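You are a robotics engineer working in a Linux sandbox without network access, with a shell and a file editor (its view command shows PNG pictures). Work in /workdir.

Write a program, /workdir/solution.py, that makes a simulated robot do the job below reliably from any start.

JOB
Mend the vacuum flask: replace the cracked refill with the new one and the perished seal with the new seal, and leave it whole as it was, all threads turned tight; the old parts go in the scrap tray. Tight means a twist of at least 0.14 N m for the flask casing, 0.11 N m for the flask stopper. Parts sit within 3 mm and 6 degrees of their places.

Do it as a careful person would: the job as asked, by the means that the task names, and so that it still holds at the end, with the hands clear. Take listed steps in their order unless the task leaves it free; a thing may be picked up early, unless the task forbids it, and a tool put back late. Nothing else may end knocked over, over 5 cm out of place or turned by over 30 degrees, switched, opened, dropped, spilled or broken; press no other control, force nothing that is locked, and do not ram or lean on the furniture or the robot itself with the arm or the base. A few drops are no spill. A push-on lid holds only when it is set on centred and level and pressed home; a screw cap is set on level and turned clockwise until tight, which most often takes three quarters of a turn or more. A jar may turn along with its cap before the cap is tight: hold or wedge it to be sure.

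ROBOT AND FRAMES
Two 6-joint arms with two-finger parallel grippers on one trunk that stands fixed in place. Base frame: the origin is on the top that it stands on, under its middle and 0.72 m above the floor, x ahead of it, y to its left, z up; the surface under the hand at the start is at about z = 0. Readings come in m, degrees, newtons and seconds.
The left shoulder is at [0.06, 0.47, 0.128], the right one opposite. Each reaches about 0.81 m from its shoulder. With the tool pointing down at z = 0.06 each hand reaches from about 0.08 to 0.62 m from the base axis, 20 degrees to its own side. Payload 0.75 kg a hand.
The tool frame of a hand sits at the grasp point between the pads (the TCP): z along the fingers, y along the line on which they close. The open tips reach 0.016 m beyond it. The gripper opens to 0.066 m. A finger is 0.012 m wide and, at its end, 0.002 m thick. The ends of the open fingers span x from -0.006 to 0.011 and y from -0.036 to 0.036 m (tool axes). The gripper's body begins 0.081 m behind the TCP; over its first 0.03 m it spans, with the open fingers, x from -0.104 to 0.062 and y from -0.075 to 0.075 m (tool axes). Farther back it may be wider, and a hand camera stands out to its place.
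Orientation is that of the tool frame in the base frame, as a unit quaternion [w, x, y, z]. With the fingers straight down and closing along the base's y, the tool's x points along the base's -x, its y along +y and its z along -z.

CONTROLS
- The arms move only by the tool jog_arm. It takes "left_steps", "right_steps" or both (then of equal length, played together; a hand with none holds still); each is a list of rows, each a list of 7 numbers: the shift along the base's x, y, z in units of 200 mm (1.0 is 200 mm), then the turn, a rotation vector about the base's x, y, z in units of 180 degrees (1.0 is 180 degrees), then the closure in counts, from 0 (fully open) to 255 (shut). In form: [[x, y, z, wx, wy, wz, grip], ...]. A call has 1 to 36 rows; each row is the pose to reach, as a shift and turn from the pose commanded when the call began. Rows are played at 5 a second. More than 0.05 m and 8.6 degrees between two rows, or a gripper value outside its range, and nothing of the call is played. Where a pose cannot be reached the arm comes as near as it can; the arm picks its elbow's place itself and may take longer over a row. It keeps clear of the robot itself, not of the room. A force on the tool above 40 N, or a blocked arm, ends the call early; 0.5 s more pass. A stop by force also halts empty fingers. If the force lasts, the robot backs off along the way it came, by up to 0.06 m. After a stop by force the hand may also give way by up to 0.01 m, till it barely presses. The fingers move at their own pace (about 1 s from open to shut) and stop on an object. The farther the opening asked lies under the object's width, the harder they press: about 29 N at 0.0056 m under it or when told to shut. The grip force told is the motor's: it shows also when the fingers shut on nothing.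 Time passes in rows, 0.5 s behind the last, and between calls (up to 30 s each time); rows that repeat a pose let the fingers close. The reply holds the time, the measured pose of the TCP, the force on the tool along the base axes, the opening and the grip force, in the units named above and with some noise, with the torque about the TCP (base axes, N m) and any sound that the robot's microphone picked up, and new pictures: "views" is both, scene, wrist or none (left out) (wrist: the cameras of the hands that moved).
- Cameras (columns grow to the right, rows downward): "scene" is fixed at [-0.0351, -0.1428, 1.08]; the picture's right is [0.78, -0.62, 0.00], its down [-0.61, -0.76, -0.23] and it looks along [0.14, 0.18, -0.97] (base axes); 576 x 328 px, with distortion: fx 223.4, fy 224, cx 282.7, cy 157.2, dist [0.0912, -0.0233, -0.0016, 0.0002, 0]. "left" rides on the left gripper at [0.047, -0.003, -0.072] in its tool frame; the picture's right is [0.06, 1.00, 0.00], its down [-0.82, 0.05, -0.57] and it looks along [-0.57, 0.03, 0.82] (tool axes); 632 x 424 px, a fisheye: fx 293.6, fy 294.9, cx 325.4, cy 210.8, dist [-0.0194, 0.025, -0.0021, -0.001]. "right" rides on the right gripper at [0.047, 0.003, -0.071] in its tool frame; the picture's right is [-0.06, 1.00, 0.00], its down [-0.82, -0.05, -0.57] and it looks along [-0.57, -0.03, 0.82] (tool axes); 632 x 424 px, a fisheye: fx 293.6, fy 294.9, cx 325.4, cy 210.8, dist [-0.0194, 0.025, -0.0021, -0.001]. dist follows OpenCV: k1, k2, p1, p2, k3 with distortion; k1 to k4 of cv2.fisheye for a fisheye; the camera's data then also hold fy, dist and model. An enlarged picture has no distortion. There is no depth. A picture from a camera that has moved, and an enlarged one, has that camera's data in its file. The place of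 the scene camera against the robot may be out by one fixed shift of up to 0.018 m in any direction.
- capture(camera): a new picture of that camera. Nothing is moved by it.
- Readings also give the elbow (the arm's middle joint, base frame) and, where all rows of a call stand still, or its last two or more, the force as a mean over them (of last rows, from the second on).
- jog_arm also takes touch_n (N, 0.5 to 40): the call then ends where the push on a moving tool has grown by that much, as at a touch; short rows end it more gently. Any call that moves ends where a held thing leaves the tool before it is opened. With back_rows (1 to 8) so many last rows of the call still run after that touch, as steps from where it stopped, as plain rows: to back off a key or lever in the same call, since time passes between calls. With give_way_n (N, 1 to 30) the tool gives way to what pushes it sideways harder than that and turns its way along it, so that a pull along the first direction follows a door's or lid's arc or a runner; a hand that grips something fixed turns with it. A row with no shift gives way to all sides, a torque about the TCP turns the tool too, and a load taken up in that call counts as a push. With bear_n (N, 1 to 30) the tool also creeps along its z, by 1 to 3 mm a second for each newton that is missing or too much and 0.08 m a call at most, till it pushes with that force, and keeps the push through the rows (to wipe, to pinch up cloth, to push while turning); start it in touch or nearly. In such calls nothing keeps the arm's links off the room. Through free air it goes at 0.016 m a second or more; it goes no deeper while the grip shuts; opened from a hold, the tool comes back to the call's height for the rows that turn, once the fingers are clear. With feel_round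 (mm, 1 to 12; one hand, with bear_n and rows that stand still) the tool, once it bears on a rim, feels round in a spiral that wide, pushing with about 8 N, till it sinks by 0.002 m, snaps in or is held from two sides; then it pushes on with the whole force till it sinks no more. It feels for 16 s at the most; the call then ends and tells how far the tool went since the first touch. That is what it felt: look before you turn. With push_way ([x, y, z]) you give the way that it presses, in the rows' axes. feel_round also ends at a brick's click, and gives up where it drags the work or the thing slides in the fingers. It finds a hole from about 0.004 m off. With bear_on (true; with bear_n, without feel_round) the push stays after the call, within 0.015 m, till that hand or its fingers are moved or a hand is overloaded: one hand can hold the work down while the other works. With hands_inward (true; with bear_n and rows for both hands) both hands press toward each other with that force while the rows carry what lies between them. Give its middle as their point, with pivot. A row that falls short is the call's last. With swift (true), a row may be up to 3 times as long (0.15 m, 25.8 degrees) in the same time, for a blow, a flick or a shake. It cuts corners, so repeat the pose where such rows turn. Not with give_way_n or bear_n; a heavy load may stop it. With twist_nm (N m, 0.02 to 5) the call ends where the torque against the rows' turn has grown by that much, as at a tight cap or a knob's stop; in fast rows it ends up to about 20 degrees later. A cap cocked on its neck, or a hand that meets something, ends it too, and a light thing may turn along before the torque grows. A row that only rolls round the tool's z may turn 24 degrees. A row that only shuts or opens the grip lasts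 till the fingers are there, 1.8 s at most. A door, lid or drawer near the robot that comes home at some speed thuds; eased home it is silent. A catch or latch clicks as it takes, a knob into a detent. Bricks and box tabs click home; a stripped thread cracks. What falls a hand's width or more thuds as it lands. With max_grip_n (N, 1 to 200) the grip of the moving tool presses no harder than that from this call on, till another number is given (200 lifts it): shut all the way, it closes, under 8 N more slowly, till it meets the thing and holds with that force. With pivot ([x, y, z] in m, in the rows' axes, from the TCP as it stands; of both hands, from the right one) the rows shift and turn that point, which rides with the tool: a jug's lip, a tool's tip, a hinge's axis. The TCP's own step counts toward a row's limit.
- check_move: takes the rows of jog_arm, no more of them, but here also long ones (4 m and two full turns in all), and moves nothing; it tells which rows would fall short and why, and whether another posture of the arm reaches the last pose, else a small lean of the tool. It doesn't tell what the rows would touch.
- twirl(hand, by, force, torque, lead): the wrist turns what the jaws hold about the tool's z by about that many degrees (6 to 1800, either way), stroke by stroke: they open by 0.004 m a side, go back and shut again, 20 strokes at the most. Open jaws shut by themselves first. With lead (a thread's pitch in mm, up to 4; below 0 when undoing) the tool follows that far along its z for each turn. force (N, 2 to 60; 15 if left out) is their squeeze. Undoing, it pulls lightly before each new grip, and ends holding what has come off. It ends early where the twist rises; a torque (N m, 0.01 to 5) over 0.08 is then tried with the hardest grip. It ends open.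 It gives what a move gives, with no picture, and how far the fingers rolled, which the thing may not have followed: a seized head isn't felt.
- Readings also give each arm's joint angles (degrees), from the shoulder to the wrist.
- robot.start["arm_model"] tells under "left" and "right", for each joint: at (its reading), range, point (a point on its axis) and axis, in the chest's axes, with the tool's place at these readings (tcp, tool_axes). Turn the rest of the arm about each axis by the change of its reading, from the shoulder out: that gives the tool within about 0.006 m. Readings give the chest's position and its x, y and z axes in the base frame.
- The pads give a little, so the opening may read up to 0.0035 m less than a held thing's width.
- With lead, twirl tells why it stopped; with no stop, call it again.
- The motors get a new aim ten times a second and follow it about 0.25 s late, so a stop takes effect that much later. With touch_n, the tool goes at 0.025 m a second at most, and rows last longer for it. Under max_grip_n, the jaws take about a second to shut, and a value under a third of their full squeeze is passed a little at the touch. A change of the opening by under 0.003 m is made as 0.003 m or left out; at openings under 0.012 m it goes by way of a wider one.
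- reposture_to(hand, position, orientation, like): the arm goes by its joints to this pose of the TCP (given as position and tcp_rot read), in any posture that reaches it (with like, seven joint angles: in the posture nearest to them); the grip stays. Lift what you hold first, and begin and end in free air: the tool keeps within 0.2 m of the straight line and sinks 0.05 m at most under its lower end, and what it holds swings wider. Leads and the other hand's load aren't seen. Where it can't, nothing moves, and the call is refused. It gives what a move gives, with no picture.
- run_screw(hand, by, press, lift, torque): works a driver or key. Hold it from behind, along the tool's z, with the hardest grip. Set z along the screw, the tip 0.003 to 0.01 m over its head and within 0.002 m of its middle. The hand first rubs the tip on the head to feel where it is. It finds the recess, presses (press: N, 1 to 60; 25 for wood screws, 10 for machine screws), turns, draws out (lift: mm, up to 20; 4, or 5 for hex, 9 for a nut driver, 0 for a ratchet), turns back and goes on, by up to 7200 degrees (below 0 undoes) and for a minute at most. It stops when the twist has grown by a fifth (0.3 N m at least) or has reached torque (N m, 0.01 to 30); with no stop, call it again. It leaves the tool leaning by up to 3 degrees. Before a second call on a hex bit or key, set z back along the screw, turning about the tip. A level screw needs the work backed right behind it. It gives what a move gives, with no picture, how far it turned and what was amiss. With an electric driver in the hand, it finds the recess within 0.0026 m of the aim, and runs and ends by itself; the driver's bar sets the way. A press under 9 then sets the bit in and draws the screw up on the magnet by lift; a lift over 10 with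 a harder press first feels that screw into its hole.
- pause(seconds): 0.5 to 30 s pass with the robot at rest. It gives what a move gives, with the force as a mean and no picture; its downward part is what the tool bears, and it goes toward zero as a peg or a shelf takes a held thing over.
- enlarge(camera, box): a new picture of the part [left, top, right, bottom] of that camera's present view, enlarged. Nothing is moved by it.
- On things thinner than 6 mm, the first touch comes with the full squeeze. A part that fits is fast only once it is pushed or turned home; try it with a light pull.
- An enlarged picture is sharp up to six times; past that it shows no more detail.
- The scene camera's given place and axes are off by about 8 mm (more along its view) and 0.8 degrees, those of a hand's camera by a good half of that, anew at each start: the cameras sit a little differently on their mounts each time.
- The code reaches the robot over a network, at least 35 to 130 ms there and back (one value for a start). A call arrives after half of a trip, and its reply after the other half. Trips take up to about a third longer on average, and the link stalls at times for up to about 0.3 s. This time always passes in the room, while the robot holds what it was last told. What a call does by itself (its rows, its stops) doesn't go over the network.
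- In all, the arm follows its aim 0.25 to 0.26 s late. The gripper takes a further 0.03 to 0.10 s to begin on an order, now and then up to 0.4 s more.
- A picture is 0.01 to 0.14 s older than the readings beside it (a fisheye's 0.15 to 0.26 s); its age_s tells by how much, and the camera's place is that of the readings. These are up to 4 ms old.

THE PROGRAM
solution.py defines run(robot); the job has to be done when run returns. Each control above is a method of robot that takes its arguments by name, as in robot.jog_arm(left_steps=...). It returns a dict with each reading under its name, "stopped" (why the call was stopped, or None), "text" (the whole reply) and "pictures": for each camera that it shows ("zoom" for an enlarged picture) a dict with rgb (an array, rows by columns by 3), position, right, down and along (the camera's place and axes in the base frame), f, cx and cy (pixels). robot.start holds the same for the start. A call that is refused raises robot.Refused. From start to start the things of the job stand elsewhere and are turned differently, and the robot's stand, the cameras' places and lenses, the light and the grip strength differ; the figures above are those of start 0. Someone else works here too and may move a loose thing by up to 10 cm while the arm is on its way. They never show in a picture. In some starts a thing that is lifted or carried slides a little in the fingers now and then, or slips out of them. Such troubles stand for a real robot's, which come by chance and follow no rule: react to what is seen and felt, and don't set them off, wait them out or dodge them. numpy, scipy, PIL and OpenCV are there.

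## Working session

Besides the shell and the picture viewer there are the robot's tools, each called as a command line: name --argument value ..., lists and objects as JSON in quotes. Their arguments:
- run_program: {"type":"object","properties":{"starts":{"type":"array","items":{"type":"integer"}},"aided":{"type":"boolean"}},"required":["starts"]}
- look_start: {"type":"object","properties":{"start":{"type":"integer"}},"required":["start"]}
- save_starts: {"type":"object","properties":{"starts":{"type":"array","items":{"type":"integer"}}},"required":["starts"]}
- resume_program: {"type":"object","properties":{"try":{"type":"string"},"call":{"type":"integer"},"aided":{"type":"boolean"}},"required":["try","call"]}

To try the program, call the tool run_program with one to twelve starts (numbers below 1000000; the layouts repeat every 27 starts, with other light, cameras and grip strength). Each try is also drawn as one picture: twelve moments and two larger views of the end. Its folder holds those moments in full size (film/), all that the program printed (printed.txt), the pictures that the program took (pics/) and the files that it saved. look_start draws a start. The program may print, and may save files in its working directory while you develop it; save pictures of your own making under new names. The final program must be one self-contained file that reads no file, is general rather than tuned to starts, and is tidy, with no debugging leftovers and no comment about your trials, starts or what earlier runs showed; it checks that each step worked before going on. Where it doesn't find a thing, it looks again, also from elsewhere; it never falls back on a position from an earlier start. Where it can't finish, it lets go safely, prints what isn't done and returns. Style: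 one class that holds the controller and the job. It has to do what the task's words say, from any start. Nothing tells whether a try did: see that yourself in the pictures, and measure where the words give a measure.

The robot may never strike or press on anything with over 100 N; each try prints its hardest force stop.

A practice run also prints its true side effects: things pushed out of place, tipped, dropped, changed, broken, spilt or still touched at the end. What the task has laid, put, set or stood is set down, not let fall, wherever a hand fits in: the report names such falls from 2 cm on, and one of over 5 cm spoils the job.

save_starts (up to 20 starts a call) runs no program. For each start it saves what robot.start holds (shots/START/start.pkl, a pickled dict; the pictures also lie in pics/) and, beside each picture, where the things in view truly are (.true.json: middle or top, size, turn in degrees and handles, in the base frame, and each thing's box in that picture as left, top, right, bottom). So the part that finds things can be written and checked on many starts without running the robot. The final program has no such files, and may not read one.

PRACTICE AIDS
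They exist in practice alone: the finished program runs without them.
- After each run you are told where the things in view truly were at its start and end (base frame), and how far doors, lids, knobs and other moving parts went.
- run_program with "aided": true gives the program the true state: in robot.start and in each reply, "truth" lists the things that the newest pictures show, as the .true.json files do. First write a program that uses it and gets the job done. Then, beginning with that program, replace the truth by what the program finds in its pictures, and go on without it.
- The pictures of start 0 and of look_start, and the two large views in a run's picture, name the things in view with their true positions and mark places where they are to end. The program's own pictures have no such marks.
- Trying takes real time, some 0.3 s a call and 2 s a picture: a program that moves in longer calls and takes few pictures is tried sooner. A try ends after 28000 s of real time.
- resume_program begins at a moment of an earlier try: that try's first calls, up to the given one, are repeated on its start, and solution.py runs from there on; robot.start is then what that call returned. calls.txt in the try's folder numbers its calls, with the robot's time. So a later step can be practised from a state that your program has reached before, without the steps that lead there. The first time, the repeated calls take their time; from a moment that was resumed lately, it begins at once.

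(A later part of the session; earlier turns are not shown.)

```bash
cd /workdir; wc -l src/*.py; cat dev/t_435.py; cat src/g_skills.py
```

```text
    55 src/a_head.py
    86 src/b_parts.py
   323 src/c_geom.py
   124 src/d_map.py
   627 src/e_ctrl.py
   126 src/f_plan.py
   672 src/g_skills.py
  2013 total
def main(s):
    s.load('073_start435','fit_new_seal'); s.n=574; h=s.worker; h.closure=SHUT
    s.snap(h); p,ax=s.pose(h); s.casing.standing=False; s.hold(h,s.casing,p-UP*CASING.grip); s.in_trouble=True
    s.mend()

    # ---- Handling ----

    def hold(self, hand, thing, base, axis=UP, shape=None, square=False):
        """Notes that the hand carries a part whose base is there; the pads square up one that hangs between them."""
        shape, (point, axes) = shape or thing.shape, self.pose(hand)
        base, axis = (base - point) @ axes, axis @ axes
        if square and not shape.aside.any():
            base, axis = base * [1, 0, 1], unit(axis * [1, 0, 1])
        end = min(shape.radius, shape.height / 2)
        middles = base + np.outer(np.linspace(end, shape.height - end, 5), axis) + PINCH
        hand.load = Record(thing=thing, shape=shape, base=base, axis=axis,
                           balls=np.column_stack([middles, [shape.radius] * 5]))

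    def check_load(self, hand):
        """Makes sure that the load is still there, and sees whether it has slid or swung in the fingers."""
        shape = hand.load.shape
        self.require(self.feels(hand, shape), f"the {hand.load.thing.name} has slipped from the fingers")
        if not self.sight_load(hand, hand, shape.height if shape is REFILL else shape.grip):
            self.sight_slid_load(hand)

    @staticmethod
    def load_dip(hand):
        """How far the fingers dip when the load is upright."""
        dip = np.degrees(np.arctan2(-hand.load.axis[2], -hand.load.axis[0]))
        return 90 if abs(dip - 90) < 12 else dip

    def feels(self, hand, shape):
        """Whether the fingers are shut on something as wide as this part."""
        return hand.closure == SHUT and shape.widths[0] < self.opening(hand) < shape.widths[1]

    def carries(self, hand, thing):
        return hand.load is not None and hand.load.thing is thing

    def held_foot(self):
        return self.load_pose(self.holder)[0]

    def upright(self, hand, base, axes):
        """The hand's pose, in about this attitude, that has the load upright with its base at a place."""
        axes = turned(np.cross(axes @ hand.load.axis, UP)) @ axes
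        return base - axes @ hand.load.base, axes

    def at_work(self, roll=0):
        """The worker's attitude over the work spot, clear of the holder."""
        return attitude(self.work.bearing + 180 + roll)

    def park(self, hand, may_ask=True):
        """Takes the hand back to its own side; true if it had to move."""
        mirror = 1 if hand.side == "left" else -1
        point = np.array([0.22, 0.4 * mirror, SAFE_HEIGHT])
        away = np.linalg.norm(self.pose(hand)[0] - point) > 0.03
        if away:
            self.travel(hand, point, attitude(-90 * mirror), may_ask)
        return away

    def make_way_for(self, hand):
        """Parks the other hand unless that is at work on something; true if it has moved."""
        other = self.other(hand)
        return not other.load and other.closure == OPEN and self.park(other, may_ask=False)

    def find(self, hand, thing, axes=None, dips=ANY_DIP):
        """Brings the hand over a standing thing and measures its place; one that is not there is searched for."""
        for _ in range(3):
            if thing.standing:
                facing = self.plan_pick(hand, thing, dips).axes if axes is None else axes
                self.travel(hand, self.way_in(thing, facing)[0], facing)
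                if self.measure(hand, thing):
                    return
            self.search(hand, thing)
            if thing.lying:
                self.pick_fallen(hand, thing)
                self.put_aside(hand)
        raise RuntimeError(f"the {thing.name} can't be made out")

    def reach_round(self, hand, thing, axes):
        """Takes the open fingers from over a thing that was just found down to where they grip it."""
        self.travel(hand, self.way_in(thing, axes)[0], axes)
        self.settle(hand, self.way_in(thing, axes)[1], axes, 0.0015)
        self.require(self.measure(hand, thing), f"the {thing.name} is no longer in its place")
        self.grip(hand, thing.shape.gape)
        self.settle(hand, self.way_in(thing, axes)[1], axes)
        self.go_straight(hand, self.way_in(thing, axes)[2], axes, step=0.01 if thing.shape.aside.any() else 0.02)

    def lift(self, hand, thing, base, axis=UP):
        """Shuts the fingers on a thing whose base is there and lifts it a little."""
        self.grip(hand, 0, thing.shape.squeeze)
        self.require(self.feels(hand, thing.shape), f"the fingers missed the {thing.name}")
        self.hold(hand, thing, base, axis, square=True)
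        thing.standing, thing.lying = False, None
        self.rise(hand, self.pose(hand)[0][2] + 0.02)

    def pick(self, hand, thing, dips=(90,)):
        """Takes a standing thing that was just found."""
        plan = self.plan_pick(hand, thing, dips)
        self.require(plan.risk < 6, f"there is no room to take the {thing.name}")
        self.reach_round(hand, thing, plan.axes)
        self.lift(hand, thing, thing.place)

    def pick_fallen(self, hand, thing):
        """Takes a part that lies on its side, with the fingers leaning toward its base so that it can be stood up."""
        shape, found = thing.shape, thing.lying
        dips = np.tile([120, 110, 100, 90], 2)
        alongs = np.repeat([shape.grip, 0.085], 4) - shape.height / 2
        grips = found.middle + np.outer(alongs, found.axis) - 0.007 * UP
        risks = self.risk(hand, grips, attitude(bearing_of(found.axis), dips)) + 0.01 * (120 - dips) - 10 * alongs
        best = risks.argmin()
        self.require(risks[best] < 12, f"there is no room to take the fallen {thing.name}")
        self.travel(hand, grips[best] + 0.1 * UP, attitude(bearing_of(found.axis), dips[best]))
        for height in (shape.radius + 0.02, 0):
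            ends = found.middle + np.outer([-0.5, 0.5], found.axis * shape.height)
            found = match_fallen(self.close_up(hand, ends, shape.radius + 0.015), shape, found.middle, found.axis)
            self.debug_fallen(thing, [found])
            self.require(found.share > 0.25, f"the fallen {thing.name} is no longer in its place")
            grip = found.middle + found.axis * alongs[best] - 0.007 * UP
            axes = attitude(bearing_of(found.axis), dips[best])
            self.settle(hand, grip + (shape.radius + 0.02) * UP, axes)
            self.go_straight(hand, grip + height * UP, axes)
        self.lift(hand, thing, found.middle - found.axis * shape.height / 2, found.axis)
        self.rise(hand, 0.1)

    def lift_off(self, hand):
        """Takes a load that is over the flask straight up till it is seen to be clear of it."""
        for _ in range(5):
            base = self.load_pose(hand)[0]
            short = self.flask.shape.height + 0.024 - base[2]
            if not self.flask.standing or apart(base, self.flask.place) > 0.03 or short < 0.008:
                return
            aim = self.flask.place + UP * (base[2] + short)
            self.go_straight(hand, *self.upright(hand, aim, self.pose(hand)[1]), 0.004)
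            self.check_load(hand)

    def withdraw(self, hand, height):
        """Takes open fingers up to a height; from round a wide part they first step aside, so as not to brush it."""
        point, axes = self.pose(hand)
        if any(thing.standing and thing.shape.stand_back and apart(point, thing.place) < 0.012
               and point[2] < thing.shape.height for thing in self.things):
            self.go_straight(hand, point + 0.024 * np.cross(UP, axes[:, 1]) + 0.008 * UP, axes, 0.004, 0.03)
        self.rise(hand, height)

    def let_go(self, hand, width=None):
        """Opens the fingers and takes them up clear of the load; a seal that clings to one is stripped off it."""
        shape, (base, axis), (point, axes) = hand.load.shape, self.load_pose(hand), self.pose(hand)
        clear = base[2] + shape.height * max(axis[2], 0) + 0.025 + 0.05 * np.hypot(*axis[:2])
        self.grip(hand, width or shape.gape)
        hand.load = None
        self.withdraw(hand, clear)
        for _ in range(3 if shape.aside.any() else 0):
            self.grip(hand, 0, shape.squeeze)
            if not self.feels(hand, shape):
                break
            self.debug_clings(hand)
            self.go_straight(hand, point + 0.004 * UP, axes)
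            self.grip(hand, shape.gape)
            self.push_down(hand, point - 0.007 * UP, axes, step=0.002)
            self.withdraw(hand, clear)
        self.grip(hand, WIDEST)

    def bring(self, hand, base, axes):
        """Carries the load till it hangs upright with its base at a place, and checks it there."""
        self.travel(hand, *self.upright(hand, base, axes))
        self.check_load(hand)
        self.require(self.load_pose(hand)[1][2] > 0.98, f"the {hand.load.thing.name} has swung in the fingers")

    def set_down(self, hand, plan):
        """Carries the load to the planned spot and stands it there."""
        thing = hand.load.thing
        self.bring(hand, plan.spot + 0.025 * UP, plan.axes)
        for force in (4, 10):
            bears = self.push_down(hand, *self.upright(hand, plan.spot - 0.008 * UP, plan.axes), force)
            if self.load_pose(hand)[0][2] < 0.008:
                break
        self.require(bears and self.feels(hand, hand.load.shape), f"the {thing.name} didn't meet the table")
        self.put(thing, self.load_pose(hand)[0] * [1, 1, 0], 0.003)
        self.let_go(hand)

    def put_aside(self, hand, good=0.0):
        """Stands the load where it is out of the way and easily taken again."""
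        self.lift_off(hand)
        self.set_down(hand, self.choose_spot(hand, self.load_pose(hand)[0], self.hindrance, good))

    def make_room(self, *things):
        """The worker moves those of the waiting parts that stand in the way of the work, or are hard to take."""
        hand = self.worker
        for thing in things:
            if not thing.standing:
                self.find(hand, thing)
            if self.waiting_risks(self.work)[thing.name] > self.moving_risk(thing):
                self.find(hand, thing)
                self.pick(hand, thing, ANY_DIP)
                self.put_aside(hand)

    def fetch(self, thing):
        """The worker takes a waiting part from straight above; one that stands or sits badly is moved first."""
        hand = self.worker
        self.take_hold(FOOT_HOLD, self.flask)
        if self.carries(hand, thing) and (self.load_dip(hand) != 90 or hand.load.base[2] > thing.shape.grip + 0.015):
            self.put_aside(hand)
        if self.carries(hand, thing):
            return
        self.find(hand, thing)
        if self.plan_pick(hand, thing).risk > self.plan_pick(hand, thing, ANY_DIP).risk + 2 * MOVING_RISK:
            self.pick(hand, thing, ANY_DIP)
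            self.put_aside(hand)
            self.find(hand, thing)
        if not self.holder.load:
            self.make_room(thing)
            self.take_hold(FOOT_HOLD, self.flask)
            self.find(hand, thing)
        self.require(self.holder.load, "the holder had to leave the flask")
        self.pick(hand, thing)

    def arrange(self):
        """Stands the flask where both hands can work on it, and the waiting parts out of their way."""
        hand, flask = self.worker, self.flask
        if hand.load:
            self.put_aside(hand)
        for thing in [part for part in self.waiting() if not part.standing] + [flask]:
            self.find(hand, thing)
        self.work = self.choose_work_spot()
        if apart(self.work.spot, flask.place) > 0.005:
            self.pick(hand, flask, ANY_DIP)
            flask.place[:] = self.work.spot
            self.set_down(hand, Record(**vars(self.plan_pick(hand, flask, [self.load_dip(hand)])), spot=self.work.spot))
        self.make_room(*self.waiting())
        self.find(hand, flask, self.at_work())
        self.require(apart(flask.place, self.work.spot) < 0.015, "the flask is not on the work spot")

    def take_hold(self, hold, thing):
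        """Has the holder grip a part of the flask, after the worker has seen to it that this stands well."""
        hand, flask = self.worker, self.flask
        if self.carries(self.holder, thing):
            return
        in_order = all(part.standing for part in self.waiting()) and not hand.load
        if in_order:
            self.find(hand, flask, self.at_work() if self.holder.load else None)
        if not in_order or apart(flask.place, self.work.spot) > 0.015:
            self.back_out()
            self.arrange()
        if flask.shape is not SEALED:
            self.park(hand)
        self.take_from_side(hold, thing)

    def take_from_side(self, hold, thing):
        """The holder looks at what stands on the work spot, comes in level and grips a part of it."""
        hand, flask, way = self.holder, self.flask, toward(self.work.bearing)
        axes = attitude(self.work.bearing, hold.dip)
        self.back_out()
        first, second, last = (UP * (hold.height + up) - back * way for back, up in SIDE_WAY)
        self.travel(hand, flask.place + first, axes)
        self.require(self.measure(hand, flask), "the flask is no longer in its place")
        self.settle(hand, flask.place + second, axes, 0.0015)
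        self.require(self.measure(hand, flask), "the flask is no longer in its place")
        self.go_straight(hand, flask.place + last, axes)
        self.grip(hand, 0, hold.shape.squeeze)
        self.require(self.feels(hand, hold.shape), f"the holder missed the {thing.name}")
        self.lean_down(hand)
        if flask.shape is FOOT:
            self.measure(hand, flask)
        self.hold(hand, thing, flask.place + UP * hold.base, shape=hold.shape)
        self.holder_rest = self.joints(hand)

    def back_out(self):
        """If the holder is at the flask, it opens and leaves the way it came."""
        hand = self.holder
        point, axes = self.pose(hand)
        if apart(point, self.flask.place) < 0.04 and point[2] < 0.16:
            self.grip(hand, WIDEST)
            hand.load = None
            self.go_straight(hand, point - 0.065 * toward(self.work.bearing) + 0.025 * UP, axes, 0.004, 0.03)

    def send_holder_off(self):
        """The holder leaves the flask for its own side, so that nothing is hidden by it or leans on it."""
        if self.work:
            self.back_out()
            self.make_way_for(self.worker)

    def swing_back(self, way):
        """With the worker's fingers open round the casing, the holder rights the foot and the worker swings back."""
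        hand, flask = self.worker, self.flask
        self.grip(hand, WIDEST)
        if apart(self.pose(hand)[0], flask.place) > 0.012 or self.pose(hand)[0][2] > FLASK.grip + 0.025:
< truncated lines 295-368 >
...and self.pose(hand)[0][2] < point[2] + 0.012:
                return True
        self.rise(hand, point[2] + 0.06)
        self.check_load(hand)
        return False

    def lay_in_tray(self, asides, turn):
        """The holder lays its load on the first of these lines along the tray that is free, and sees it lie there."""
        hand, load = self.holder, self.holder.load
        lean = 90 * (load.shape is REFILL)
        if any(self.lower_in_tray(self.plan_tray(aside * self.tray_side, turn, lean + self.load_dip(hand)))
               for aside in asides):
            load.thing.place[:] = self.pose(hand)[0] * [1, 1, 0]
            self.let_go(hand, min(load.shape.gape, 2 * load.shape.radius + 0.012))
        views = self.survey(hand, STATIONS[:4])
        self.place_tray(views, 0.035, 0.15)
        self.require(not hand.load and self.in_tray(load.thing, views), f"the {load.thing.name} is not in the tray")

    # ---- The job ----

    def look_around(self):
        for hand in self.hands:
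            self.rise(hand, SAFE_HEIGHT - 0.02)
            self.find_own_fingers(hand)
            self.park(hand)
        for stations in (STATIONS, MORE_STATIONS):
            for hand in self.hands:
                self.overviews += self.survey(hand, stations)
                self.park(hand)
            self.take_stock()
            missing = [thing.name for thing in (self.flask, self.refill, self.seal) if not thing.standing]
            missing += ["scrap tray"] * int(self.tray.merit < 0.1)
            if not missing:
                break
        self.require(not missing, "not found: " + ", ".join(missing))
        self.holder, self.worker = sorted(self.hands, key=lambda hand: self.reach_of(hand, self.tray.place))

    def grip_flask(self):
        self.arrange()
        self.take_from_side(FOOT_HOLD, self.flask)
        self.closed_height = self.casing_height()

    def pull_casing(self):
        """Tries whether a light pull lifts the casing from the foot; the worker then carries it."""
        hand, flask = self.worker, self.flask
        if not self.feels(hand, CASING):
            self.swing_back(0)
            self.grip(hand, 0)
        self.nudge(hand, UP * 0.02, step=0.004)
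        if self.casing_height() < self.closed_height + 0.01:
            self.nudge(hand, -UP * 0.02, step=0.004)
            return False
        self.hold(hand, self.casing, self.pose(hand)[0] - UP * (FLASK.grip - THREAD_START), square=True)
        flask.shape = SEALED
        self.put(flask, flask.place, 0.003)
        self.lean_down(self.holder)
        return True

    def unscrew_casing(self):
        """Turns the casing off stroke by stroke, till it can be lifted."""
        self.take_hold(FOOT_HOLD, self.flask)
        for _ in range(24):
            loose = self.casing_height() > self.closed_height + 0.004
            if loose and self.pull_casing():
                return
            self.stroke(1, twist_nm=0.35 if loose else 2.0)
        raise RuntimeError("the casing doesn't come off")

    def park_casing(self):
        hand = self.worker
        if self.flask.shape is FLASK:
            self.unscrew_casing()
        if self.carries(hand, self.casing):
            self.put_aside(hand, self.hindrance())
        else:
            self.make_room(self.casing)

    def pull_old_seal(self):
        """The holder keeps the old refill down while the worker pulls the seal off its neck."""
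        hand, flask = self.worker, self.flask
        if flask.shape is SEALED:
            self.take_hold(REFILL_HOLD, self.old_refill)
            axes = self.at_work()
            self.reach_round(hand, flask, axes)
            self.grip(hand, 0)
            self.require(self.feels(hand, OLD_SEAL), "the fingers missed the perished seal")
            point, (held, held_axes) = self.pose(hand)[0], self.pose(self.holder)
            for _ in range(14):
                self.glide(self.holder, held - 0.002 * UP, held_axes)
                self.glide(hand, point + 0.007 * UP, axes)
                pulled = (self.pose(hand)[0] - point - self.pose(self.holder)[0] + held)[2]
                if pulled > 0.0045:
                    break
            self.settle(self.holder, held, held_axes, 0.002)
            self.require(pulled > 0.0045, "the perished seal doesn't come off")
            self.hold(hand, self.old_seal, flask.place + UP * SEAL_SEAT + self.pose(hand)[0] - point)
            flask.shape = UNSEALED
        if hand.load:
            self.pass_on(self.old_seal, ANY_DIP, 2 * MOVING_RISK)
        self.place_tray([view for view in self.overviews if view.hand is self.holder], 0, 0.03)
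        self.tray_side = min((1, -1), key=lambda side: self.plan_tray(REFILL_LINES[0] * side, 0, 100).risk
                             + self.plan_tray(SEAL_LINES[0] * side, 90, 90).risk)

    def pass_on(self, thing, dips, at_most=np.inf):
        """The worker stands its load where the holder can take it at one of these dips, unless that costs more."""
        hand = self.worker
        self.lift_off(hand)
        self.set_down(hand, self.choose_spot(
            hand, self.flask.place, lambda: min(self.plan_pick(self.holder, thing, dips, others=[]).risk, at_most)))

    def take_for_scrap(self, thing, dips):
        """Gets an old part into the holder's hand from wherever it is; false if it turns up in the tray."""
        holder, worker = self.holder, self.worker
        if not holder.load and not worker.load:
            nearest = min(self.hands, key=lambda hand: self.reach_of(hand, thing.place))
            if not thing.standing:
                self.search(nearest, thing)
            if not (thing.standing or thing.lying):
                return False
            if thing.lying:
                self.pick_fallen(nearest, thing)
            elif self.plan_pick(holder, thing, dips, others=[]).risk > 2 * MOVING_RISK:
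                self.find(worker, thing)
                self.pick(worker, thing, ANY_DIP)
        if worker.load:
            self.pass_on(thing, dips)
        self.park(worker)
        if not holder.load:
            self.find(holder, thing, dips=dips)
            self.pick(holder, thing, dips)
        return True

    def scrap_old_refill(self):
        hand, flask = self.holder, self.flask
        if flask.shape is UNSEALED:
            self.take_hold(REFILL_HOLD, self.old_refill)
            flask.shape = FOOT
        if self.take_for_scrap(self.old_refill, (10, 30)):
            self.lift_off(hand)
            self.lay_in_tray(REFILL_LINES, 0)

    def scrap_old_seal(self):
        if self.take_for_scrap(self.old_seal, ANY_DIP):
            self.lay_in_tray(SEAL_LINES, 90)

    def fit_new_refill(self):
        hand, flask = self.worker, self.flask
        self.refitting = True
        if flask.shape is FOOT:
            self.fetch(self.refill)
            self.bring(hand, flask.place + UP * 0.075, self.at_work())
            self.lower_on_foot(SOCKET_FLOOR, self.at_work())
            self.let_go(hand)
            flask.shape = UNSEALED
        self.confirm(self.refill, FOOT)

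    def confirm(self, thing, without):
        """The worker makes sure that a part which it has just fitted is there, and measures the flask with it."""
        hand, flask = self.worker, self.flask
        self.put(flask, flask.place, 0.002)
        self.travel(hand, self.way_in(flask, self.at_work())[0], self.at_work())
        self.require(self.has_on(hand, thing, without), f"the {thing.name} is not on the flask")
        self.require(self.measure(hand, flask), f"the {thing.name} doesn't sit as it should")

    def lower_on_neck(self):
        """Sets the new seal on the refill's neck, which it looks at past the seal."""
        hand, flask, axes = self.worker, self.flask, self.at_work()
        for offset in ([0, 0, 0], [0, 0, 0], [0.0012, 0, 0], [-0.0012, 0, 0], [0, 0.0012, 0], [0, -0.0012, 0]):
            self.lift_off(hand)
            self.bring(hand, flask.place + UP * 0.183, axes)
            self.measure(hand, flask)
            self.go_straight(hand, *self.upright(hand, flask.place + offset + UP * 0.163, axes), step=0.01)
            self.push_down(hand, *self.upright(hand, flask.place + offset + UP * SEAL_SEAT, axes), step=0.002)
            self.check_load(hand)
            base, axis = self.load_pose(hand)
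            self.debug_neck(base, axis)
            if base[2] < SEAL_SEAT + 0.0073 and axis[2] > 0.99:
                return
        raise RuntimeError("the new seal doesn't go onto the neck")

    def fit_new_seal(self):
        hand, flask = self.worker, self.flask
        if flask.shape is UNSEALED:
            self.fetch(self.seal)
            self.lower_on_neck()
            self.let_go(hand)
            flask.shape = SEALED
        self.require(any(self.press_top(0.029, force, roll) < 0.0013 for force, roll in ((17, 0), (27, 30), (27, -30))),
                     "the new seal doesn't go home")
        self.confirm(self.seal, UNSEALED)

    def put_casing_on(self):
        hand, flask, axes = self.worker, self.flask, self.at_work(STROKE / 2)
        if flask.shape is FLASK:
            return
        self.fetch(self.casing)
        self.lift_off(hand)
        self.bring(hand, flask.place + UP * 0.185, axes)
        self.settle(hand, *self.upright(hand, flask.place + UP * 0.178, axes))
        self.require(not self.push_down(hand, *self.upright(hand, flask.place + UP * 0.14, axes), step=0.006),
                     "the casing meets the seal")
        self.go_straight(hand, *self.upright(hand, flask.place + UP * 0.08, axes), 0.002)
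        self.check_load(hand)
        self.lower_on_foot(THREAD_START, axes)
        self.nudge(hand, -0.003 * UP)
        self.roll(hand, -STROKE)
        self.put(flask, self.load_pose(hand)[0] * [1, 1, 0], 0.001)
        flask.shape, hand.load = FLASK, None

    def tighten_casing(self):
        """Turns the casing down till the twist rises, and then in small steps against its stop."""
        self.put_casing_on()
        self.take_hold(FOOT_HOLD, self.flask)
        tight = any(self.stroke(-1, twist_nm=0.2) and self.nip_up() for _ in range(30))
        self.require(tight, "the casing doesn't get tight")
        if self.casing_height() > self.closed_height + 0.0018:
            self.unscrew_casing()
            raise RuntimeError("the casing got tight before it was home")

    def finish(self):
        """Checks that the flask stands whole with its cup home, and takes the hands clear."""
        hand, flask = self.worker, self.flask
        self.grip(hand, WIDEST)
        self.withdraw(hand, FLASK.height + HOVER)
        self.put(flask, flask.place, 0.003)
        self.find(hand, flask, self.at_work())
        self.require(self.press_top(0.03, 12) < 0.002, "the cup stands proud")
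        self.back_out()
        self.put(flask, flask.place, 0.003)
        self.find(hand, flask, self.at_work())
        for hand in (self.worker, self.holder):
            self.park(hand)

    def has_on(self, hand, thing, without):
        """Looks whether a part is on the flask, or whether that has the given shape without it, and notes which."""
        flask = self.flask
        view = self.close_up(hand, flask.place + np.outer([0, thing.stage.height + 0.01], UP), 0.04)
        shares = [match(view, shape, flask.place, UP, loosely(0.004, 1.5)).share for shape in (thing.stage, without)]
        self.debug_stage(view, thing, shares)
        flask.shape = without if shares[1] > max(shares[0], 0.55) else thing.stage
        thing.place[:] = flask.place
        return flask.shape is thing.stage

    def recover(self):
        """After a step went wrong: takes empty hands up and clear, and notes what has left the fingers."""
        self.call("pause", seconds=1.0)
        for hand in self.hands:
            if hand.load and self.feels(hand, hand.load.shape):
                continue
            lost, base = (hand.load.thing, self.load_pose(hand)[0]) if hand.load else (None, None)
            hand.load = None
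            if hand is self.holder and self.work:
                self.back_out()
            self.grip(hand, WIDEST if self.opening(hand) > 0.03 else 0.022)
            self.withdraw(hand, FLASK.height + 0.03)
            self.grip(hand, WIDEST)
            if lost:
                print(f"The {lost.name} has left the {hand.side} hand.")
                over_flask = lost.stage and apart(base, self.flask.place) < 0.025
                if over_flask:
                    self.travel(hand, *self.lookout(hand))
                if not (over_flask and self.has_on(hand, lost, self.flask.shape)):
                    lost.place[:] = base * [1, 1, 0]
                    self.send_holder_off()

    def lookout(self, hand):
        """A pose from which the hand sees the whole flask, even with its casing loose."""
        if hand is self.worker:
            return self.flask.place + 0.25 * UP + 0.03 * toward(self.work.bearing), self.at_work()
        return self.flask.place + 0.14 * UP - 0.09 * toward(self.work.bearing), attitude(self.work.bearing, 45)

    def set_loads_down(self):
        for hand in self.hands:
            if hand.load:
                self.put_aside(hand)

    def give_up(self):
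        """Sets down what the hands carry, right below them if need be, and takes them clear."""
        if self.work:
            self.back_out()
        self.attempt(self.set_loads_down, 2)
        for hand in self.hands:
            if hand.load:
                point, axes = self.pose(hand)
                self.push_down(hand, point * [1, 1, 0], axes, step=0.006)
                self.let_go(hand)
        for hand in self.hands:
            self.park(hand)

    def attempt(self, step, tries=4):
        """Runs a step, and again after recovering if it fails; true once it has worked."""
        for _ in range(tries):
            try:
                if self.in_trouble:
                    self.recover()
                self.in_trouble = False
                step()
                return True
            except Exception as trouble:
                print(f"{step.__name__}: {trouble}")
                self.debug_trouble()
                self.in_trouble = True
        return False

    def mend(self):
        scrapping = [self.scrap_old_refill, self.scrap_old_seal]
        steps = [self.look_around, self.grip_flask, self.unscrew_casing, self.park_casing, self.pull_old_seal,
                 *scrapping, self.fit_new_refill, self.fit_new_seal, self.put_casing_on, self.tighten_casing,
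                 self.finish]
        for step in list(steps):
            if self.attempt(step):
                steps.remove(step)
                continue
            self.attempt(self.give_up, 2)
            # The flask can still be mended with an old part astray.
            if step not in scrapping or self.flask.shape is not FOOT:
                break
        print("Not done: " + ", ".join(step.__name__ for step in steps) if steps else "The flask is mended.")
```

```bash
cd /workdir; sed -n 290,372p src/g_skills.py; cat src/f_plan.py; tail -5 solution.py
```

```text
    def stroke(self, way, **options):
        """One turn of the worker's wrist on the casing: way 1 undoes it, -1 does it up; true if a twist ended it."""
        self.swing_back(way)
        twisted = self.roll(self.worker, way * STROKE, **options)
        self.require(self.feels(self.worker, CASING) and self.feels(self.holder, FOOT), "a hand has lost the flask")
        return twisted

    def nip_up(self):
        """Turns the casing on in small steps; true once it stands against its stop."""
        hand, twists = self.worker, [0.0]
        self.swing_back(-1)
        while len(twists) < 32 and (len(twists) < 10 or max(twists[-3:]) > TIGHT):
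            self.roll(hand, -2 if twists[-1] < HOME_TWIST else 0)
            twists.append(self.reading[hand.side + "_wrist_torque"][2])
            if np.mean(twists[-2:]) > HOME_TWIST - 0.02 or sum(twist > 1.6 * TIGHT for twist in twists) > 14:
                self.debug_twists(twists)
                self.roll(hand, 2)
                print(f"The casing is tight at {twists[-1]:.2f} N m.")
                return True
        self.debug_twists(twists)
        return False

    def lower_on_foot(self, seat, axes):
        """Lowers the worker's load from just over the held foot to its seat, steered by the holder's camera."""
        hand, name = self.worker, self.worker.load.thing.name
        for offset in (0, 0.001, -0.001, 0.002, -0.002):
            miss = offset * toward(self.work.bearing)
            for height in (0.052, 0.044):
                self.settle(hand, *self.upright(hand, self.held_foot() + miss + UP * height, axes))
                self.require(self.sight_load(self.holder, hand, 0.045), f"the {name} can't be seen over the foot")
            self.push_down(hand, *self.upright(hand, self.held_foot() + miss + UP * (seat - 0.004), axes), force=6)
            if self.load_pose(hand)[0][2] - self.held_foot()[2] < seat + 0.0025:
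                return
            self.rise(hand, self.pose(hand)[0][2] + 0.012)
        raise RuntimeError(f"the {name} doesn't go home on the foot")

    def press_top(self, width, force, roll=0):
        """Presses on top of the flask with the fingertips; tells how much higher than it should it stands then."""
        hand, top, axes = self.worker, self.flask.place + UP * self.flask.shape.height, self.at_work(roll)
        self.grip(hand, width)
        self.settle(hand, top + 0.01 * UP, axes)
        self.push_down(hand, top - 0.006 * UP, axes, force)
        proud = self.pose(hand)[0][2] - top[2]
        self.rise(hand, top[2] + max(proud, 0) + HOVER)
        self.grip(hand, WIDEST)
        return proud

    def place_tray(self, views, least, most):
        """Finds the tray in these views; its new place counts if that is between so far from the old one."""
        found = find_tray([self.place_view(view) for view in views], apart(map_points(), self.tray.place) < most)
        if found.merit > 0.12 and apart(found.place, self.tray.place) >= least:
            found.bearing += 180 * round((self.tray.bearing - found.bearing) / 180)
            self.tray = found

    def lower_in_tray(self, plan):
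        """The holder lowers its load onto a spot in the tray; true if it rests on the floor, else it is lifted again."""
        hand, load = self.holder, self.holder.load
        axis = plan.axes @ load.axis
        middle = plan.spot + UP * (load.shape.height / 2 * abs(axis[2]) + load.shape.radius * np.hypot(*axis[:2]))
        point = middle - axis * load.shape.height / 2 - plan.axes @ load.base
        self.travel(hand, point + 0.05 * UP, plan.axes)
        self.settle(hand, point + 0.035 * UP, plan.axes, 0.002)
        for force in (4, 10):
            bears = self.push_down(hand, point - 0.012 * UP, plan.axes, force)
            self.require(self.feels(hand, load.shape), f"the {load.thing.name} has slipped from the fingers")
            if bears and self.pose(hand)[0][2] < point[2] + 0.012:
                return True
        self.rise(hand, point[2] + 0.06)
        self.check_load(hand)
        return False

    def lay_in_tray(self, asides, turn):
        """The holder lays its load on the first of these lines along the tray that is free, and sees it lie there."""
        hand, load = self.holder, self.holder.load
        lean = 90 * (load.shape is REFILL)
        if any(self.lower_in_tray(self.plan_tray(aside * self.tray_side, turn, lean + self.load_dip(hand)))
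               for aside in asides):
            load.thing.place[:] = self.pose(hand)[0] * [1, 1, 0]
            self.let_go(hand, min(load.shape.gape, 2 * load.shape.radius + 0.012))
        views = self.survey(hand, STATIONS[:4])
        self.place_tray(views, 0.035, 0.15)
        self.require(not hand.load and self.in_tray(load.thing, views), f"the {load.thing.name} is not in the tray")


    # ---- Planning ----

    def risk(self, hand, points, axes, **options):
        """The risk of poses: that of their least clearance, and more for awkward postures."""
        joints = self.solve(hand, points, axes)
        near_limit = np.maximum(1 - np.minimum(joints - JOINT_LOW, JOINT_HIGH - joints).min(-1) / 0.1, 0)
        straight_wrist = np.maximum(1 - np.abs(joints[..., 4]) / 0.26, 0)
        behind_post = (points[..., 0] < 0) & (points[..., 1] * SHOULDER[hand.side][1] < 0)
        risk = risk_of(self.clearance(hand, joints, **options)) + near_limit ** 2 + 10 * straight_wrist ** 2
        return np.nan_to_num(risk + 100 * behind_post, nan=1e6)

    @staticmethod
    def way_in(thing, axes):
        """The places of the pinch for a first look at a standing thing, for a close one, and for the grip."""
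        shape = thing.shape
        grip = thing.place + UP * shape.grip + axes @ shape.aside
        over = grip + UP * (shape.height - shape.grip + shape.aside[2] + HOVER)
        return over + 0.015 * UP + shape.stand_back * np.cross(UP, axes[..., 1]), over, grip

    def plan_pick(self, hand, thing, dips=(90,), ignore=(), others=None):
        """The attitude in which the hand best looks at a thing from above and takes it, with its risk."""
        offsets, slopes = np.array([(offset, dip) for dip in dips for offset in
                                    (range(-180, 180, 10) if dip == 90 else range(-30, 31, 10))]).T
        bearings = bearing_of(thing.place - SHOULDER[hand.side]) + offsets + 180 * (slopes > 90)
        axes = attitude(bearings, slopes)
        risks = self.risk(hand, np.stack(self.way_in(thing, axes)), axes, ignore=[thing, *ignore], others=others).max(0)
        best = np.argmin(risks + 4e-4 * np.abs(offsets) + 0.01 * (90 - slopes))
        return Record(axes=axes[best], dip=slopes[best], risk=risks[best] + 0.01 * (max(dips) - slopes[best]))

    def reach_of(self, hand, points):
        return apart(points, SHOULDER[hand.side])

    def free_spots(self, thing):
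        """Places on the table where a thing can stand."""
        spots, radius = map_points()[::6, ::6].reshape(-1, 3), thing.shape.radius
        room = np.minimum(on_map(self.off_table, spots), self.room_at(spots + 0.005 * UP, [thing]))
        return spots[(room > radius + 0.025) & (spots[:, 0] > -0.06)]

    def poses_at_work(self, spot, bearing):
        """Per hand, the places of the pinch and the attitudes that the work on a spot takes."""
        holds = [(spot + UP * (hold.height + up) - toward(bearing) * back, attitude(bearing, hold.dip))
                 for hold in (FOOT_HOLD, REFILL_HOLD) for back, up in SIDE_WAY[::-1]]
        spot = np.broadcast_to(spot, holds[0][0].shape)
        turns = [(spot + UP * height, attitude(bearing + 180 + way * STROKE / 2))
                 for height, way in ((FLASK.grip, -1), (FLASK.grip, 1), (FLASK.grip, 0), (LIFTED, 0))]
        return [(hand, *map(np.array, zip(*poses))) for hand, poses in ((self.holder, holds), (self.worker, turns))]

    def waiting(self):
        """The parts that are yet to go on the foot, in their order."""
        shape, parts = self.flask.shape, [self.refill, self.seal, self.casing]
        if self.refitting:
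            return parts[[stage is shape for stage in (FOOT, UNSEALED, SEALED, FLASK)].index(True):]
        return parts if shape is not FLASK or self.casing.standing else parts[:2]

    def waiting_risks(self, work):
        """By name, for the parts that wait on the table: the risk that they are in the way or hard to take."""
        holder, worker = (self.balls(hand, self.solve(hand, points, axes))
                          for hand, points, axes in self.poses_at_work(work.spot, work.bearing))
        reserved, risks, gone = np.vstack([*holder, *worker]), {}, []
        for thing in self.waiting():
            if thing.standing:
                gaps = gap_to_cylinder(reserved[:, :3], thing.place, thing.shape.radius, thing.shape.height)
                plan = self.plan_pick(self.worker, thing, ignore=gone, others=holder[0])
                risks[thing.name] = plan.risk + risk_of((gaps - reserved[:, 3]).min())
                gone.append(thing)
        return risks

    def hindrance(self):
        return sum(self.waiting_risks(self.work).values())

    def choose_work_spot(self):
        """Where to work on the flask, and from which bearing the holder comes. With a bare refill it stays put."""
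        start, spots = self.flask.place.copy(), self.free_spots(self.flask)
        in_reach = (self.reach_of(self.worker, spots) < 0.45) & (self.reach_of(self.holder, spots) < 0.76)
        spots = np.vstack([start, spots[in_reach & (self.flask.shape is FLASK or self.flask.shape is FOOT)]])
        offsets = np.arange(-52.5, 53, 7.5)
        bearings = bearing_of(spots - SHOULDER[self.holder.side])[:, None] + offsets
        poses = self.poses_at_work(spots[:, None], bearings)
        cleared, as_it_is = (sum(self.risk(*pose, ignore=ignore, others=[]).max(0) for pose in poses)
                             for ignore in (self.things, [self.flask]))
        carrying = np.r_[0, 0.4 * MOVING_RISK + 0.3 * np.linalg.norm(spots[1:] - start, axis=1)]
        cleared += carrying[:, None] + 0.004 * np.abs(offsets)
        least = np.minimum(as_it_is + carrying[:, None] + 0.004 * np.abs(offsets), cleared + MOVING_RISK)
        best = Record(risk=np.inf)
        for k in np.argsort(least.min(1))[:250]:
            if least[k].min() >= best.risk:
                break
            work = Record(spot=spots[k], bearing=bearings[k, least[k].argmin()], risk=cleared[k, least[k].argmin()])
            self.flask.place[:] = work.spot
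            risks = self.waiting_risks(work)
            work.risk += sum(min(risks[thing.name], self.moving_risk(thing)) for thing in self.waiting())
            best = min(best, work, key=lambda choice: choice.risk)
        self.flask.place[:] = start
        return best

    def moving_risk(self, thing):
        return MOVING_RISK + self.plan_pick(self.worker, thing, ANY_DIP, others=[]).risk

    def choose_spot(self, hand, near, rate, good=0.0):
        """A free spot for the load: near, and of little risk for the hand and by a rating that is good at best."""
        thing, dip = hand.load.thing, self.load_dip(hand)
        spots, before = self.free_spots(thing), (thing.place.copy(), thing.standing)
        spots = spots[self.reach_of(hand, spots) < (0.55 if dip == 90 else 0.7)]
        best, thing.standing = Record(risk=np.inf), True
        for spot in spots[np.argsort(apart(spots, near))][:700]:
            carrying = 2 * apart(spot, near)
            if best.risk < good + carrying:
                break
            thing.place[:] = spot
            plan = self.plan_pick(hand, thing, [dip])
            plan.risk, plan.spot = plan.risk + carrying, spot
            if plan.risk + good < best.risk:
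                plan.risk += rate()
                best = min(best, plan, key=lambda choice: choice.risk)
        thing.place[:], thing.standing = before
        self.require(best.risk < good + 30, f"there is no room to set the {thing.name} down")
        return best

    def plan_tray(self, aside, turn, dip):
        """The holder's best attitude over a spot so far beside the tray's long axis, about so far turned from it."""
        spot = self.tray.place + aside * toward(self.tray.bearing + 90) + TRAY_FLOOR * UP
        offsets = np.array([0, 8, -8, 16, -16] * 2)
        axes = attitude(self.tray.bearing + turn + offsets + np.repeat([0, 180], 5), dip)
        risks = self.risk(self.holder, spot + 0.05 * UP + np.zeros((10, 3)), axes, others=[]) + 0.01 * np.abs(offsets)
        return Record(spot=spot, axes=axes[risks.argmin()], risk=risks.min())
    s.grip(h,0); s.travel(h,p+0.07*UP,ax); s.glide(h,p,ax); s.nudge(h,toward(bearing)*(0.03+far),step=0.01); s.nudge(h,0.08*UP); s.grip(h,WIDEST); s.call('capture',camera='scene'); say(f'[{s.n}] knocked'); s.tr(t.name.split()[-1],'cup')
def main(s):
    s.load('073_start435','fit_new_seal'); s.n=574; h=s.worker; h.closure=SHUT
    s.snap(h); p,ax=s.pose(h); s.casing.standing=False; s.hold(h,s.casing,p-UP*CASING.grip); s.in_trouble=True
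    s.mend()
```

resume_program --try "073_start435" --call 574 --aided true

```text
start 435: the program ran to its end; ended at 1084 s after 268 calls; force stops 0; side effects: none; picture: runs/074_start435/film.png
truly, at the start (base frame, m): flask foot middle [0.034, -0.152, 0.018], turned -109.0 degrees; new refill middle [-0.021, -0.317, 0.073], turned 58.0 degrees; new seal middle [0.13, -0.303, 0.006], turned 87.0 degrees; flask casing middle [0.034, -0.152, 0.103], turned -109.0 degrees; flask cup middle [0.034, -0.152, 0.179], turned -109.0 degrees; scrap tray top [0.072, 0.179, 0.004], turned -82.0 degrees; leaflet middle [0.381, 0.264, 0.133], turned -79.0 degrees; mug middle [0.55, -0.37, 0.048], turned 110.0 degrees
truly, at the end (base frame, m): flask foot middle [0.212, -0.151, 0.018], turned -138.0 degrees; flask casing middle [0.212, -0.151, 0.103], turned -102.0 degrees; flask cup middle [0.212, -0.151, 0.179], turned -102.0 degrees; cracked refill middle [0.077, 0.195, 0.028], turned -79.0 degrees; perished seal middle [0.088, 0.147, 0.01], turned -152.0 degrees; scrap tray top [0.073, 0.177, 0.004], turned -82.0 degrees; leaflet middle [0.381, 0.264, 0.133], turned -79.0 degrees; scrap tray middle [0.073, 0.177, 0.015], turned -82.0 degrees; mug middle [0.55, -0.37, 0.048], turned 110.0 degrees
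The casing has left the right hand.
Looking for the casing.
The casing is tight at 0.56 N m.
The flask is mended.
```

```bash
cd /workdir; ls runs/074_start435; cat runs/074_start435/out.txt 2>/dev/null | cut -c1-200 | grep -v "^| look" | head -100
```

```text
calls.txt
film
film.png
fit622.jpg
fit646.jpg
fit649.jpg
fit652.jpg
fit657.jpg
fit661.jpg
fit673.jpg
fit677.jpg
fit690.jpg
fit706.jpg
fit709.jpg
fit715.jpg
fit819.jpg
fit838.jpg
log.pkl
more.txt
out.txt
pics
printed.txt
snap576.jpg
snap589.jpg
snap592.jpg
snap595.jpg
solution.py
state_finish.pkl
state_put_casing_on.pkl
state_tighten_casing.pkl
   ~~ [575] flask casing moved [0.327, -0.118, 0.079] [0.294, -0.107, 0.075] tilt 49
>> The casing has left the right hand.
   ~~ [583] flask casing moved [0.301, -0.095, 0.072] [0.318, -0.08, 0.069] tilt 57
   ~~ [584] flask casing moved [0.318, -0.08, 0.069] [0.338, -0.084, 0.031] tilt 90
   !! [584] jog_arm ['heard: thud']
   [586] travel ended off [-3.  2. -6.  3.  4. -1.] at [ 23. -28.  91.   3. 115. -67.]
>> Looking for the casing.
   [595] fallen [(np.float64(0.8), [325.0, -68.0, 31.0], 125), (np.float64(0.68), [328.0, -71.0, 31.0], -52), (np.float64(0.74), [324.0, -67.0, 31.0], 125), (np.float64(0.6), [327.0, -70.0, 31.0], -55
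   [598] fallen [(np.float64(0.83), [326.0, -66.0, 31.0], 125)]
   [609] fallen [(np.float64(0.9), [326.0, -66.0, 31.0], 125)]
>> The casing is tight at 0.56 N m.
   [842] travel ended off [-2.  2. -7.  2.  4. -1.] at [ 24. -27.  90.   3. 116. -66.]
>> The flask is mended.
| put_casing_on 725, tighten_casing 811, finish 842 | calls 842 t 1083.7
```

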